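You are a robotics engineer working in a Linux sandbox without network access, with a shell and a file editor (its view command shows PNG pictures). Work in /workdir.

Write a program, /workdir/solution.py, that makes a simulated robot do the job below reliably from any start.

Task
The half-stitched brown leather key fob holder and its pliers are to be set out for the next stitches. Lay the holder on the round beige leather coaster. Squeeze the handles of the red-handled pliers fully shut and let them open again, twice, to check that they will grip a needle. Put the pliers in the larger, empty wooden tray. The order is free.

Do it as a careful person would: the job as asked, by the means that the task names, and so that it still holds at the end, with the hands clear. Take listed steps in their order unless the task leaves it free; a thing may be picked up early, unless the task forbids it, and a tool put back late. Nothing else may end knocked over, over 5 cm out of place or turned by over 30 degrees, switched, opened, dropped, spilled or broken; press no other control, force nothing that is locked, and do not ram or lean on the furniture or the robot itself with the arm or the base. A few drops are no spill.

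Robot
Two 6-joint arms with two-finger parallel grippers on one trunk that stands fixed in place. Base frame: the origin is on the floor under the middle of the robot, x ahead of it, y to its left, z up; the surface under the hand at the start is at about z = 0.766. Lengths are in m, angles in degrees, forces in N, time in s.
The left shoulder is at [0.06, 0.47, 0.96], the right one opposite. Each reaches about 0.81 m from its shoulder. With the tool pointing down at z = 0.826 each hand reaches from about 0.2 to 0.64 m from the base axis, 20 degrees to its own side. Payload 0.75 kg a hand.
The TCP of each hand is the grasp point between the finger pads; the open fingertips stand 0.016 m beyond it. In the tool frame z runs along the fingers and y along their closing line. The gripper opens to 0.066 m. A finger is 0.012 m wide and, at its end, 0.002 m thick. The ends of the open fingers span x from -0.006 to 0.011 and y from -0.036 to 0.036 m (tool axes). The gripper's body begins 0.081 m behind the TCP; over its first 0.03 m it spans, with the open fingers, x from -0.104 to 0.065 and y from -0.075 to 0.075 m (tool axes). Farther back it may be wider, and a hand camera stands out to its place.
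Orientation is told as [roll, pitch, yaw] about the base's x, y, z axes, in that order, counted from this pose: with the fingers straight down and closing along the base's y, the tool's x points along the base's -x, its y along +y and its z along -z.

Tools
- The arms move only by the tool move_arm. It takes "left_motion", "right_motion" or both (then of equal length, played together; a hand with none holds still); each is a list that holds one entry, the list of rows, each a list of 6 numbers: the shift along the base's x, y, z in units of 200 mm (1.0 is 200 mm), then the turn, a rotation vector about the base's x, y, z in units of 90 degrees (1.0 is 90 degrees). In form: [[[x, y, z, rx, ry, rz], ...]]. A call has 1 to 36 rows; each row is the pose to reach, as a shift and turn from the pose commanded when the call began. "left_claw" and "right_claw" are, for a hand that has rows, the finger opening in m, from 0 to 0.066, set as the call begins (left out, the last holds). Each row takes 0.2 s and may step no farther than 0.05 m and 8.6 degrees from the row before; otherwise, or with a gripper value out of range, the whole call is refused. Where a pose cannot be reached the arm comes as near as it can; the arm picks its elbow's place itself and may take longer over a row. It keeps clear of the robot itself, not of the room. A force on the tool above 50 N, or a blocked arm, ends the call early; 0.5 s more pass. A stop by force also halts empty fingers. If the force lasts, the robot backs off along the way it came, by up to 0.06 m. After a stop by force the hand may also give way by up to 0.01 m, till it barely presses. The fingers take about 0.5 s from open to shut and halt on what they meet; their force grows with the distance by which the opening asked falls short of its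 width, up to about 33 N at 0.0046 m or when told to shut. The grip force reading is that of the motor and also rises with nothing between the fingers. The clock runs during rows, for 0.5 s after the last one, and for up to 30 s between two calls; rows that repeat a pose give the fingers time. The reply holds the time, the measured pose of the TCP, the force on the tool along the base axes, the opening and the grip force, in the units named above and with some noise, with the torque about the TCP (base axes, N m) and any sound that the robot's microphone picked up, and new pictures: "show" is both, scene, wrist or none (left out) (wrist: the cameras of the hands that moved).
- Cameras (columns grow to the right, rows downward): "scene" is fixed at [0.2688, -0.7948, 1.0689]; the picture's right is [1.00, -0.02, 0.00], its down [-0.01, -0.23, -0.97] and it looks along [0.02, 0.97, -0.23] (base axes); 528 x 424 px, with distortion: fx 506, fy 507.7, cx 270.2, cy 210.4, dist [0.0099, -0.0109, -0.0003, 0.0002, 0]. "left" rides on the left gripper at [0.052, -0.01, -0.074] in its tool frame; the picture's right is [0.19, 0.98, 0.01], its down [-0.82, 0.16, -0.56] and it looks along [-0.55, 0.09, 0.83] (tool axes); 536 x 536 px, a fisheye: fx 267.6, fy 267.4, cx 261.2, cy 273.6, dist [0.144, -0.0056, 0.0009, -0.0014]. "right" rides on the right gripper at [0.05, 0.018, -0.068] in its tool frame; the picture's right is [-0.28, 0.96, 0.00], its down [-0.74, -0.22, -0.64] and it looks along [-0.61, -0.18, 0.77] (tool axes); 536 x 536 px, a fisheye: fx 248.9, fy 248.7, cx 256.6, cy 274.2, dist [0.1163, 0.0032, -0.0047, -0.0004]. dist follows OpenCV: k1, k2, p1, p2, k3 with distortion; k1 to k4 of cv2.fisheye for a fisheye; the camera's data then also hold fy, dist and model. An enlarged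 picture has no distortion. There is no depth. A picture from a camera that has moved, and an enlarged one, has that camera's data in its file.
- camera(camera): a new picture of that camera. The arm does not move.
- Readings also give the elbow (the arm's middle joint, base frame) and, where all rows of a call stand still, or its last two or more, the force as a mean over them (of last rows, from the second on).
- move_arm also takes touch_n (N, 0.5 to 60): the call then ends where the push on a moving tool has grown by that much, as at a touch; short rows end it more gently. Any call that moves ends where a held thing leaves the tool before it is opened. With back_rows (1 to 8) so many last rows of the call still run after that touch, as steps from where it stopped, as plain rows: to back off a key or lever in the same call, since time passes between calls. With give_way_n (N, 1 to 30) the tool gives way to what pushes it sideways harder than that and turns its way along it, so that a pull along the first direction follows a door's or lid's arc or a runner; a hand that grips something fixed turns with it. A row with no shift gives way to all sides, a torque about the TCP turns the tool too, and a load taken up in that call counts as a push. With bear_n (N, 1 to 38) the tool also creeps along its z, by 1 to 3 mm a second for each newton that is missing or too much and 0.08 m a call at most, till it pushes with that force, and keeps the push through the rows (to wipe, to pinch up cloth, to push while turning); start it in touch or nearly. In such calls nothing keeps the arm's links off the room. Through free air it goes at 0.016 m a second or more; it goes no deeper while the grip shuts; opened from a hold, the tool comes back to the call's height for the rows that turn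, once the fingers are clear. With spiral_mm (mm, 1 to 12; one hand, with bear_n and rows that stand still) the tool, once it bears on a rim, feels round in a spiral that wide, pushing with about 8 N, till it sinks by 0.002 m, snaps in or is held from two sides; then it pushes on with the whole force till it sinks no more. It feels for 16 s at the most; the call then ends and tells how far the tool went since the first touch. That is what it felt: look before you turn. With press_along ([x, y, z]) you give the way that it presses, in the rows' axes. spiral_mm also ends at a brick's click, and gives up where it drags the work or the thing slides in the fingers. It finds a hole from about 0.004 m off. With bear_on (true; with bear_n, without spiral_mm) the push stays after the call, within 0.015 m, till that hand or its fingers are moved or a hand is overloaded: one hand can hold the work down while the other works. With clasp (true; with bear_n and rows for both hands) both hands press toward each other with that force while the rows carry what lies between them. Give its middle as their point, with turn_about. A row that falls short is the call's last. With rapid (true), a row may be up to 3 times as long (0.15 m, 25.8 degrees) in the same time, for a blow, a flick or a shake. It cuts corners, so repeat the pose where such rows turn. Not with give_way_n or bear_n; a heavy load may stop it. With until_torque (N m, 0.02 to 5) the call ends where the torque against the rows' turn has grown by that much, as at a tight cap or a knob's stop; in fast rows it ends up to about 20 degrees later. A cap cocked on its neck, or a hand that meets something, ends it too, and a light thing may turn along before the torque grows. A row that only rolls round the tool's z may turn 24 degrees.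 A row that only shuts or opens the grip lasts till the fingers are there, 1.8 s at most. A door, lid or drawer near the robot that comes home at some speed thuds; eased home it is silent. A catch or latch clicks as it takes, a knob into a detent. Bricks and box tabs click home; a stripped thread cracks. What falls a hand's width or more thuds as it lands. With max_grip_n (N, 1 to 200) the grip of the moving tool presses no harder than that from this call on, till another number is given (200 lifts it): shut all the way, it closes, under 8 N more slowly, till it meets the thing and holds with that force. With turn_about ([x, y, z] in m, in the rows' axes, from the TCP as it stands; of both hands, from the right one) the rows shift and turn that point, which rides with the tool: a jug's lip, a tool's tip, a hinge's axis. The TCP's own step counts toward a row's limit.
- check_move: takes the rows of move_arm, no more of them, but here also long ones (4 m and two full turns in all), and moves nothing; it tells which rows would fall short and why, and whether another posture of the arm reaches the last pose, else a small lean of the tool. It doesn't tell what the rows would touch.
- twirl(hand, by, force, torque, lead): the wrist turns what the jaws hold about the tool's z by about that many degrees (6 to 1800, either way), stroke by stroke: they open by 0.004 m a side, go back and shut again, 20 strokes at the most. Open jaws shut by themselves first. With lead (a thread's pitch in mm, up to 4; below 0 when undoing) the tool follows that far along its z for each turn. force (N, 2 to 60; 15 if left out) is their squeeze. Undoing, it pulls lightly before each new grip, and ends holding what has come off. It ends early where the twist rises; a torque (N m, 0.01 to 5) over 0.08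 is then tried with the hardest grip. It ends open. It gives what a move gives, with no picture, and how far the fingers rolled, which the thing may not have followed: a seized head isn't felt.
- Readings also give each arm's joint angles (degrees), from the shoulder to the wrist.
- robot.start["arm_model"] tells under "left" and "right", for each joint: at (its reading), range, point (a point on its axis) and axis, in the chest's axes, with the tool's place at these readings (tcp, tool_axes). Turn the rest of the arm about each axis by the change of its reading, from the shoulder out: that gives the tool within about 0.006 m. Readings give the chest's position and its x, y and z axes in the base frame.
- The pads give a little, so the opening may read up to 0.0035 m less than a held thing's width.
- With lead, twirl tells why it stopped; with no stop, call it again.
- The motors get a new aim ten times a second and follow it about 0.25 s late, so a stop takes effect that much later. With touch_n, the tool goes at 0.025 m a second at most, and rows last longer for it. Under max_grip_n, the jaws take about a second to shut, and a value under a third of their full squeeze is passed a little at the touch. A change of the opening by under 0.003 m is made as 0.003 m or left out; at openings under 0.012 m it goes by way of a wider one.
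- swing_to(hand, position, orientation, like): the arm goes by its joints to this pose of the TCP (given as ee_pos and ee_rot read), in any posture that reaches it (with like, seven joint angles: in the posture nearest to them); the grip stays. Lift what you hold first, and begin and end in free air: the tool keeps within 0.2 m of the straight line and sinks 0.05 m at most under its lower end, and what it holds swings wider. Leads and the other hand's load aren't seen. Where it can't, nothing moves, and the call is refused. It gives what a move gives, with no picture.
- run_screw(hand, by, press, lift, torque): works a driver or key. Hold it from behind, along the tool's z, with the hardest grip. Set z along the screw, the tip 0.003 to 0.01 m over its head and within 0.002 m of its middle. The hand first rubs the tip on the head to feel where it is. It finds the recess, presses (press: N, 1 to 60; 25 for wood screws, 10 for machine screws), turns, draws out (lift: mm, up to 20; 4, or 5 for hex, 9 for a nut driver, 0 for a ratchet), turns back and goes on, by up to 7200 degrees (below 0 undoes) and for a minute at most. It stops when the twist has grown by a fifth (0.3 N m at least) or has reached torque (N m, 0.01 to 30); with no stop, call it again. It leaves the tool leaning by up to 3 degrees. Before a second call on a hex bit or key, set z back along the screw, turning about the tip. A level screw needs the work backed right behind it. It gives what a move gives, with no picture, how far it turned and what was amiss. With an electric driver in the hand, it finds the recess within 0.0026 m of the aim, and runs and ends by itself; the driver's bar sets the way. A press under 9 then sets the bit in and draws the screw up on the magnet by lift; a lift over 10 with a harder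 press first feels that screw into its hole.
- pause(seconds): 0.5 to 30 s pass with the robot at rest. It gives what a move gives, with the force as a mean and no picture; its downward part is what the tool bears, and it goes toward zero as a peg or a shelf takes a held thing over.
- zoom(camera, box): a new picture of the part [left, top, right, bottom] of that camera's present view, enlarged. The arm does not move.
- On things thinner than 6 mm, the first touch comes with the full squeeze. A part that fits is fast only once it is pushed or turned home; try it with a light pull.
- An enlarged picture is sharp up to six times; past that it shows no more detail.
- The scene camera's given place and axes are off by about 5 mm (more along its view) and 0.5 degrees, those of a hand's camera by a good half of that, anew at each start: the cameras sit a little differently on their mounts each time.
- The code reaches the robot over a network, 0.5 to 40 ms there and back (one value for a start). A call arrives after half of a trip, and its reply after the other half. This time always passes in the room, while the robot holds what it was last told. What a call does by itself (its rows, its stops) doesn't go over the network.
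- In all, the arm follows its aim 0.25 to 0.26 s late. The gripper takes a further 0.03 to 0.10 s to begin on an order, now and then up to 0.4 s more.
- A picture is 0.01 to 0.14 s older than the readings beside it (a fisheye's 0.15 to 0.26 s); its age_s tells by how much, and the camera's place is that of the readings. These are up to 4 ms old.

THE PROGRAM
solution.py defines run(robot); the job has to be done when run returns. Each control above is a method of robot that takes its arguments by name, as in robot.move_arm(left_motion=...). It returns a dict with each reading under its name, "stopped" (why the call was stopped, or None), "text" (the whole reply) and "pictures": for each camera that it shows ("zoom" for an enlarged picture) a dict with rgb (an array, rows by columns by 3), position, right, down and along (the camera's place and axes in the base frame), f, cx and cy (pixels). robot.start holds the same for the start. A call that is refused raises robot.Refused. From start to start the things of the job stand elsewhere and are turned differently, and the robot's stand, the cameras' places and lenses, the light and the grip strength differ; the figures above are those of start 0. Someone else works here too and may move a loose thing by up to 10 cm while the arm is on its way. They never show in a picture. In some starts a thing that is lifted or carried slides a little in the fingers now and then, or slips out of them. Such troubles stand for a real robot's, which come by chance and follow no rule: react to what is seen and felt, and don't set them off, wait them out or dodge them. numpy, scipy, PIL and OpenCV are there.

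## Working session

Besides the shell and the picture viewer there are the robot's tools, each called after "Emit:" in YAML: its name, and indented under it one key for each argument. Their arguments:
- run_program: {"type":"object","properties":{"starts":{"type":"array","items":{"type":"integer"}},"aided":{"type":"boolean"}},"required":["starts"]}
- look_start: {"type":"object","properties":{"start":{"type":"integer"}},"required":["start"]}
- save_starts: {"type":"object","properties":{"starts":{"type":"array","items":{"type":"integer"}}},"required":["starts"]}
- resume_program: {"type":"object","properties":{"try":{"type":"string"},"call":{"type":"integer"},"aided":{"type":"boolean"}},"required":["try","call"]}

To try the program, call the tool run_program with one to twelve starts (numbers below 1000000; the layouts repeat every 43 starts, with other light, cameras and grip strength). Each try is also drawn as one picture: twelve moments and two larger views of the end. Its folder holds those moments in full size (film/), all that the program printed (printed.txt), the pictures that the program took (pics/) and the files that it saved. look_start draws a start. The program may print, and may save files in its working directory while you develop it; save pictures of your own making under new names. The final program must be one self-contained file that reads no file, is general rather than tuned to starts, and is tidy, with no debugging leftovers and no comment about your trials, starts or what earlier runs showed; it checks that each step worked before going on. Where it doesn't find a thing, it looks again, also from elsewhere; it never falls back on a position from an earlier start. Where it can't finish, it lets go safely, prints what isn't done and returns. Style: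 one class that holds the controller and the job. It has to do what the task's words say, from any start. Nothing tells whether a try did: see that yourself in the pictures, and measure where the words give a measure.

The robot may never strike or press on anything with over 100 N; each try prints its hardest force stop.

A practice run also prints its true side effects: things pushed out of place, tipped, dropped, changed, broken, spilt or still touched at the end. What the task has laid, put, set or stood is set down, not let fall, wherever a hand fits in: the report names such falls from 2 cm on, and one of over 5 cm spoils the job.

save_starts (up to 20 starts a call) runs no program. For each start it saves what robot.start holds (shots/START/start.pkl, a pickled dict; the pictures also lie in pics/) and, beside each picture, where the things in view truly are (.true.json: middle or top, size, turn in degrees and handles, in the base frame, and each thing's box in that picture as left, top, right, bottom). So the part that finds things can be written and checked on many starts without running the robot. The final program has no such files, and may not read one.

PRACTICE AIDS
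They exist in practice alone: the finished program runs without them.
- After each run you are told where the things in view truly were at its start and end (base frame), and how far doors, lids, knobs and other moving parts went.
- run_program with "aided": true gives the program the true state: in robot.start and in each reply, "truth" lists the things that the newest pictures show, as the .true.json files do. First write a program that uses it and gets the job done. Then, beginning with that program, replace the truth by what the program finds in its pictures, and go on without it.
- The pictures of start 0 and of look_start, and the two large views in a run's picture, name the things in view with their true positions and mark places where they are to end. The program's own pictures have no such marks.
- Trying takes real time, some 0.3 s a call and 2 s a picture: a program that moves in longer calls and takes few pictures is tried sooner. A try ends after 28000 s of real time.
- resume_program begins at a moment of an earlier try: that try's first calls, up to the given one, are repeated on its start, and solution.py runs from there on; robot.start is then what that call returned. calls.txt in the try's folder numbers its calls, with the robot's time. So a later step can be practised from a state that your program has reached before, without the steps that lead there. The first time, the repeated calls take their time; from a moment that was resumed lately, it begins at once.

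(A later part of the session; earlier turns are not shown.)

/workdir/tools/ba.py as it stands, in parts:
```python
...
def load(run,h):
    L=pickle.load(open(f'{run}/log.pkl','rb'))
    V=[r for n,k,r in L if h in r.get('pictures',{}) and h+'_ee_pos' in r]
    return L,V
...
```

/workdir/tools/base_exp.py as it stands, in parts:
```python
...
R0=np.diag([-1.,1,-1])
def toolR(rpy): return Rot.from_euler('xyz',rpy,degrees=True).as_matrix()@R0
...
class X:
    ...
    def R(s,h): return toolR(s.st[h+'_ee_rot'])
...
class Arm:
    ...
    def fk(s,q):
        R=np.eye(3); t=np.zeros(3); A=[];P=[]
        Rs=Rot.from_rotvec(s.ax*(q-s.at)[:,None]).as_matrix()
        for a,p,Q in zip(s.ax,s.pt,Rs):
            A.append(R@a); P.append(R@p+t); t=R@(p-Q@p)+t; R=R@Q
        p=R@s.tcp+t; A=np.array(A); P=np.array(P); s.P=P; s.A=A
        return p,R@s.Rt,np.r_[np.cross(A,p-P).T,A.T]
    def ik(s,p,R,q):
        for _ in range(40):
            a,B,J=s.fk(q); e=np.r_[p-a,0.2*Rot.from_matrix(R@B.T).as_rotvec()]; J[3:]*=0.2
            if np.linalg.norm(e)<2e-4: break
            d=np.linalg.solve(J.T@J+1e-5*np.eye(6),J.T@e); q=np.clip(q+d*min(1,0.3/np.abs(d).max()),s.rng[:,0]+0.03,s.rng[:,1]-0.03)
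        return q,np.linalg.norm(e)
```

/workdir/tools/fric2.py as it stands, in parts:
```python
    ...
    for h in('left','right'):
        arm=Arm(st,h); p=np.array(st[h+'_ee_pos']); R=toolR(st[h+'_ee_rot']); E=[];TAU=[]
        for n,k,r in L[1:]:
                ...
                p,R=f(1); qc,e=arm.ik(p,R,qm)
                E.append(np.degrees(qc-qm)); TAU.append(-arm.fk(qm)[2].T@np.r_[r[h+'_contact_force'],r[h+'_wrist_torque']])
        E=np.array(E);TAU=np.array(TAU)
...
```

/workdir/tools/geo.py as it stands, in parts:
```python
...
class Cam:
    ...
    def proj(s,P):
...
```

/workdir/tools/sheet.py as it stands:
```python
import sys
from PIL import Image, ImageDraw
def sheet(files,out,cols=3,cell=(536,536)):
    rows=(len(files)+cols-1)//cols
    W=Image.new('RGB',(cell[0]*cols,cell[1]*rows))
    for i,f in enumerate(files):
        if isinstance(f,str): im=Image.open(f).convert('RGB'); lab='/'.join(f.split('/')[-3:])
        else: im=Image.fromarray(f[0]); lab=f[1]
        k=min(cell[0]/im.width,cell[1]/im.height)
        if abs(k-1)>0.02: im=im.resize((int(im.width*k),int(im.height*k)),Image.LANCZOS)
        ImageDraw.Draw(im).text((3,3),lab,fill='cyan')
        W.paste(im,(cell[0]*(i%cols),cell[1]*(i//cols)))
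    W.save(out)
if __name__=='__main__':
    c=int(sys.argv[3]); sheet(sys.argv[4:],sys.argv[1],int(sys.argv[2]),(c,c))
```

View /workdir/view/a.png

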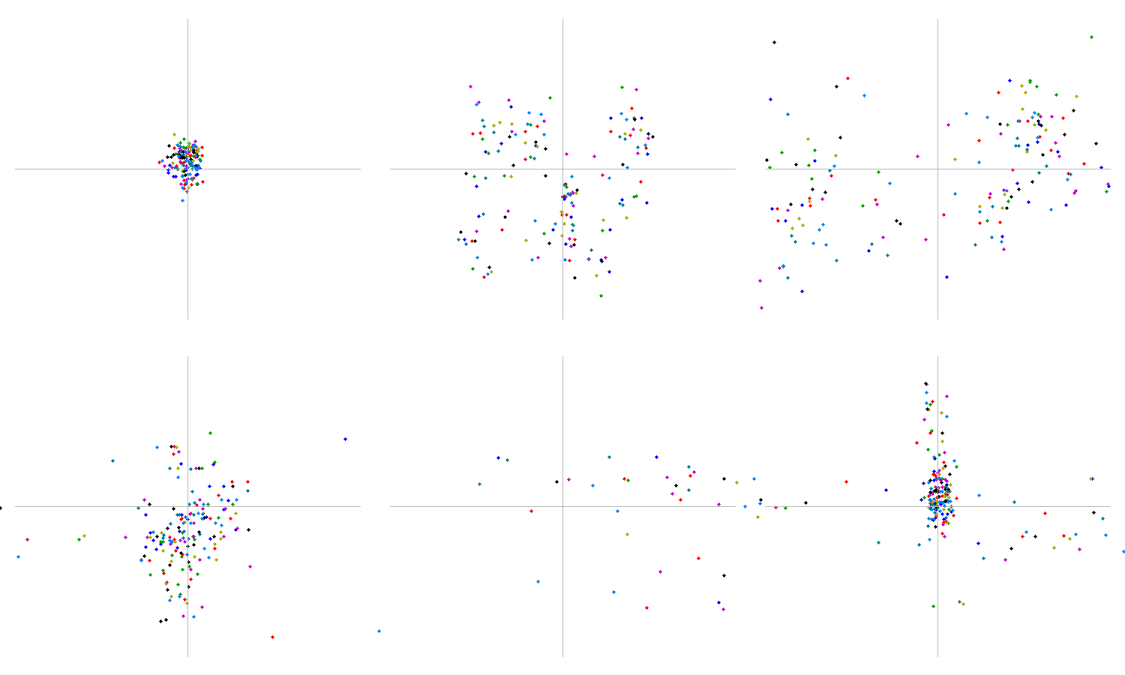

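```bash
cd /workdir && export OMP_NUM_THREADS=1 && sed -i "s/R=toolR(st\[h+'_ee_rot'\]); E/R=R0; E/; s/TAU.append(-arm.fk(qm)\[2\].T@np.r_\[r\[h+'_contact_force'\],r\[h+'_wrist_torque'\]\])/arm.fk(qm); TAU.append(-np.r_[np.cross(arm.A[:3],arm.P[4]-arm.P[:3])@r[h+'_contact_force'],arm.A[3:]@r[h+'_wrist_torque']])/" tools/fric2.py && python3 tools/fric2.py
```

```text
1 left tau lo [-0.63 -4.04 -2.36 -0.09 -0.43 -0.05] hi [0.44 2.93 2.34 0.09 0.41 0.05] deg/Nm [ 0.17  0.27  0.18 -0.02  0.64  1.89]
1 right tau lo [-0.39 -4.14 -2.5  -0.09 -0.46 -0.04] hi [0.35 2.03 2.02 0.09 0.44 0.06] deg/Nm [ 0.11  0.23 -0.02  1.59  0.03  0.  ]
7 left tau lo [-0.52 -4.1  -2.25 -0.12 -0.39 -0.04] hi [0.43 2.42 2.1  0.11 0.4  0.07] deg/Nm [ 0.07  0.35  0.13  0.78  0.39 -0.86]
7 right tau lo [-0.44 -3.85 -2.46 -0.1  -0.49 -0.04] hi [0.4  2.83 2.26 0.07 0.44 0.04] deg/Nm [ 0.43  0.38  0.26  1.66  0.79 -0.98]
10 left tau lo [-0.35 -3.35 -1.52 -0.1  -0.38 -0.03] hi [0.44 2.53 1.84 0.1  0.32 0.06] deg/Nm [ 0.08  0.35 -0.01  0.44  0.17  0.31]
10 right tau lo [-0.31 -3.19 -2.24 -0.09 -0.38 -0.04] hi [0.23 2.43 1.79 0.11 0.37 0.05] deg/Nm [0.33 0.37 0.25 0.61 0.96 3.03]
14 left tau lo [-0.57 -4.06 -2.35 -0.1  -0.42 -0.04] hi [0.42 2.89 2.21 0.1  0.41 0.05] deg/Nm [-0.03  0.3  -0.01  0.8   0.02 -2.65]
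14 right tau lo [-0.36 -3.5  -2.12 -0.1  -0.42 -0.05] hi [0.43 2.62 1.94 0.08 0.4  0.07] deg/Nm [ 0.27  0.41  0.13  1.66  0.49 -1.32]
```

View /workdir/view/a.png

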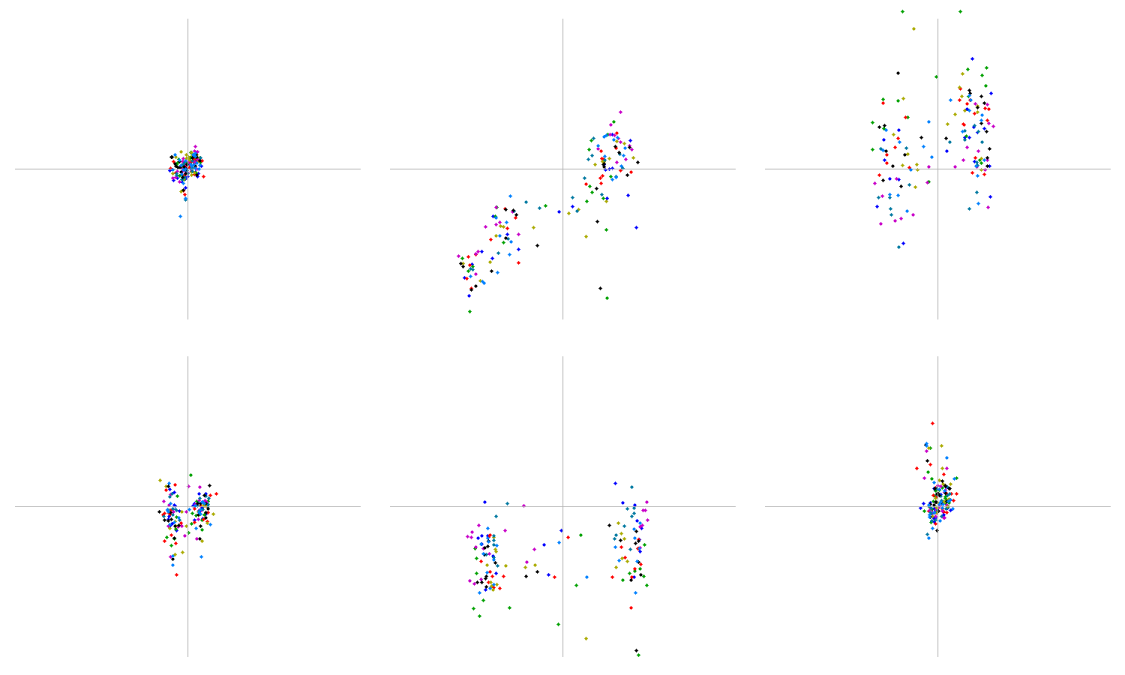

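```bash
cd /workdir && export OMP_NUM_THREADS=1 && cat > tools/fric3.py <<'EOF'
from geo import *
from base_exp import Arm
np.set_printoptions(suppress=True,linewidth=220,precision=2)
A=[];B=[];ci=0;D=[]
for s in (1,7,10,14):
    L=pickle.load(open(f'runs/003_start{s}/log.pkl','rb')); st=L[0][2]
    for h in('left','right'):
        arm=Arm(st,h); p=np.array(st[h+'_ee_pos']); R=R0
        for n,k,r in L[1:]:
            if k and h+'_motion' in k:
                row=np.array(k[h+'_motion'][0][-1]); qm=np.radians(np.array(r[h+'_joint angles'])[arm.I])
                f=lambda t:(p+row[:3]*0.2*t,Rot.from_rotvec(row[3:]*np.pi/2*t).as_matrix()@R)
                qa,_=arm.ik(*f(0.6),qm);qb,_=arm.ik(*f(0.95),qm); p,R=f(1); qc,e=arm.ik(p,R,qm)
                _,_,J=arm.fk(qm); tau=-np.r_[np.cross(arm.A[:3],arm.P[4]-arm.P[:3])@r[h+'_mean force'],arm.A[3:]@r[h+'_wrist_torque']]
                e=np.r_[p-r[h+'_ee_pos'],Rot.from_matrix(R@toolR(r[h+'_ee_rot']).T).as_rotvec()]
                P=np.r_[arm.P,[p]]; com=(P[1:]+P[:-1])/2; m=np.array([0,0.8,0.35,0.4,0.1,0.6])
                g=np.array([sum(m[k]*np.cross(com[k]-P[j],[0,0,-9.8])@arm.A[j] for k in range(j,6)) for j in range(6)])
                o=np.zeros((6,24)); o[:3,3*ci:3*ci+3]=np.eye(3); W=np.array([1,1,1,.3,.3,.3])
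                A.append(np.c_[J*tau,(J*g)[:,1:5],o]*W[:,None]);B.append(e*W)
                D.append((ci,tau,g,np.degrees(qc-qa),np.degrees(qc-qb),np.hypot(*(arm.P[4]-arm.P[1])[:2])))
        ci+=1
A=np.array(A);B=np.array(B)
x=least_squares(lambda x:(A@x-B).ravel(),np.zeros(34),loss='soft_l1',f_scale=0.001).x
print('deg/Nm',np.degrees(x[:6]),'grav',np.degrees(x[6:10]),'off',(x[10:]*1000).reshape(-1,3).round(1).tolist()); print('res',np.median(abs(A@x-B),axis=0)*1000,np.percentile(abs(A@x-B),95,axis=0)*1000)
C,T,G,d1,d2,rr=[np.array(v) for v in zip(*D)]
for j in range(6):
    for sg in(1,-1):
        k=(d1[:,j]*sg>2)&(d2[:,j]*sg>0)
        c=np.polyfit(rr[k],T[k,j],1)
        print(j,sg,k.sum(),T[k,j].mean().round(2),T[k,j].std().round(2),'vs reach',c,np.std(np.polyval(c,rr[k])-T[k,j]).round(2),np.array([T[k&(C==c),j].mean() for c in range(8)]))
EOF
python3 tools/fric3.py 2>/dev/null
```

```text
(no output)
```

```bash
cd /workdir && export OMP_NUM_THREADS=1 && sed -i "s/r\[h+'_mean force'\]/r.get(h+'_mean force',r[h+'_contact_force'])/" tools/fric3.py; python3 tools/fric3.py 2>&1 | grep -v -i warn | tail -20;  sed -i "s/r.get(h+'_mean force',r\[h+'_contact_force'\])/r[h+'_contact_force']/" tools/fric3.py; python3 tools/fric3.py 2>/dev/null
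```

```text
deg/Nm [0.37 0.37 0.19 0.51 0.75 1.63] grav [-0.16 -0.01 -1.64 -0.31] off [[1.3, -0.6, -3.9], [1.3, 1.2, -10.6], [0.1, -0.2, -7.7], [0.3, 1.1, -7.0], [1.0, -1.3, -7.3], [1.6, 1.2, -3.1], [-0.2, -0.2, -6.5], [0.7, 0.5, -6.8]]
res [0.75 0.82 0.83 0.85 1.05 0.72] [2.43 3.23 2.96 2.62 2.96 2.74]
0 1 32 0.11 0.15 vs reach [-1.11  0.61] 0.12 [0.3  0.1  0.06 0.03 0.12 0.07 0.04 0.19]
0 -1 44 -0.18 0.12 vs reach [-0.06 -0.16] 0.12 [-0.2  -0.21 -0.12 -0.23 -0.12 -0.19 -0.18 -0.2 ]
1 1 39 1.82 0.43 vs reach [2.79 0.49] 0.37 [1.93 1.44 1.78 2.05 1.82 1.49 1.89 1.92]
1 -1 48 -3.16 0.76 vs reach [-5.99 -0.83] 0.35 [-3.28 -3.41 -3.01 -3.43 -3.17 -2.73 -3.05 -3.18]
2 1 56 1.63 0.4 vs reach [0.06 1.6 ] 0.4 [1.77 1.62 1.6  1.94 1.32 1.55 1.81 1.44]
2 -1 57 -1.69 0.72 vs reach [ 2.35 -2.84] 0.7 [-1.62 -1.6  -1.83 -2.15 -1.13 -1.7  -1.89 -1.72]
3 1 12 0.1 0.02 vs reach [ 0.9  -0.36] 0.02 [0.06 0.11 0.13 0.1  0.09 0.11 0.11 0.08]
3 -1 8 -0.06 0.02 vs reach [ 4.08 -1.45] 0.02 [-0.06 -0.09 -0.06 -0.09 -0.02 -0.04 -0.07 -0.08]
4 1 60 0.33 0.16 vs reach [-0.07  0.36] 0.16 [0.37 0.37 0.29 0.35 0.23 0.36 0.39 0.32]
4 -1 57 -0.39 0.11 vs reach [ 0.08 -0.43] 0.11 [-0.42 -0.43 -0.27 -0.45 -0.37 -0.36 -0.41 -0.4 ]
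5 1 72 0.03 0.03 vs reach [ 0.24 -0.08] 0.03 [0.03 0.04 0.04 0.02 0.04 0.03 0.02 0.02]
5 -1 54 -0.02 0.03 vs reach [ 0.02 -0.03] 0.03 [-0.02 -0.03 -0.03 -0.02 -0.   -0.03 -0.   -0.01]
deg/Nm [0.22 0.35 0.2  0.59 0.86 1.71] grav [-0.16 -0.02 -1.29 -0.26] off [[1.2, -0.5, -3.8], [1.2, 1.2, -11.5], [-0.1, -0.0, -8.2], [0.5, 1.0, -6.6], [0.9, -1.5, -7.3], [1.5, 1.2, -3.6], [-0.4, -0.3, -6.5], [0.7, 0.4, -6.3]]
res [0.76 0.97 1.18 0.7  1.07 0.7 ] [2.53 3.27 3.63 2.54 3.14 2.71]
0 1 32 0.37 0.15 vs reach [0.05 0.34] 0.15 [0.48 0.35 0.44 0.3  0.32 0.33 0.36 0.36]
0 -1 44 -0.27 0.23 vs reach [-0.9   0.07] 0.2 [-0.29 -0.25 -0.13 -0.28 -0.38 -0.22 -0.33 -0.32]
1 1 39 2.01 0.54 vs reach [2.82 0.66] 0.5 [2.32 1.45 1.95 2.35 2.06 1.46 1.98 2.16]
1 -1 48 -3.2 0.78 vs reach [-5.99 -0.86] 0.38 [-3.4  -3.36 -3.24 -3.37 -3.28 -2.85 -3.17 -2.93]
2 1 56 1.66 0.47 vs reach [0.08 1.63] 0.47 [1.84 1.63 1.54 1.97 1.44 1.5  1.88 1.45]
2 -1 57 -1.7 0.96 vs reach [ 3.74 -3.53] 0.92 [-1.51 -1.68 -1.54 -2.17 -1.11 -1.96 -2.06 -1.72]
3 1 12 0.1 0.02 vs reach [ 0.9  -0.36] 0.02 [0.06 0.11 0.13 0.1  0.09 0.11 0.11 0.08]
3 -1 8 -0.06 0.02 vs reach [ 4.08 -1.45] 0.02 [-0.06 -0.09 -0.06 -0.09 -0.02 -0.04 -0.07 -0.08]
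4 1 60 0.33 0.16 vs reach [-0.07  0.36] 0.16 [0.37 0.37 0.29 0.35 0.23 0.36 0.39 0.32]
4 -1 57 -0.39 0.11 vs reach [ 0.08 -0.43] 0.11 [-0.42 -0.43 -0.27 -0.45 -0.37 -0.36 -0.41 -0.4 ]
5 1 72 0.03 0.03 vs reach [ 0.24 -0.08] 0.03 [0.03 0.04 0.04 0.02 0.04 0.03 0.02 0.02]
5 -1 54 -0.02 0.03 vs reach [ 0.02 -0.03] 0.03 [-0.02 -0.03 -0.03 -0.02 -0.   -0.03 -0.   -0.01]
```

```bash
cd /workdir && export OMP_NUM_THREADS=1 && cat > tools/fing.py <<'EOF'
from geo import *
from sheet import sheet
acc=[0,0,0,0];n=0;ex=[]
res=0.0002
for s in range(20):
    d=pickle.load(open(f'shots/{s}/start.pkl','rb'))
    for h in('left','right'):
        c=Cam(d['pictures'][h]); R=toolR(d[h+'_ee_rot']); p=np.array(d[h+'_ee_pos'])
        def view(P): u=c.proj(p+P@R.T).astype(np.float32); return cv2.remap(c.p['rgb'],u[...,0],u[...,1],cv2.INTER_LINEAR).astype(float)
        Y,X=np.meshgrid(np.arange(-0.06,0.06,res),np.arange(0.03,-0.05,-res)); v0=view(np.stack([X,Y,X*0+0.016],-1))
        Z,X=np.meshgrid(np.arange(-0.09,0.03,res),np.arange(0.04,-0.04,-res)); sg=1 if h=='left' else -1
        v1=view(np.stack([X,X*0+0.033*sg,Z],-1))
        Y,X=np.meshgrid(np.arange(-0.18,0.18,res*3),np.arange(0.06,-0.18,-res*3)); v2=view(np.stack([X,Y*sg,X*0+0.016],-1))
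        for i,v in enumerate((v0,v1,v2)): acc[i]=acc[i]+v
        acc[3]=v2 if n==0 else np.minimum(acc[3],v2)
        n+=1
        if s in(0,): ex.append(v0)
def g(v,k=50):
    v=np.clip(255*(v/255)**0.6,0,255).astype(np.uint8); v[::k,::3]=(0,255,255); v[::3,::k]=(0,255,255); return v
sheet([(g(acc[0]/n),'z plane: x .03..-.05, y +-.06'),(g(acc[1]/n),'y plane z -.09...03, x .04..-.04'),(g(acc[2]/n),'wide 3cm grid'),(g(acc[3]),'min'),(g(ex[0]),''),(g(ex[1]),'')],'view/a.png',2,(604,404))
EOF
python3 tools/fing.py
```

```text
(no output)
```

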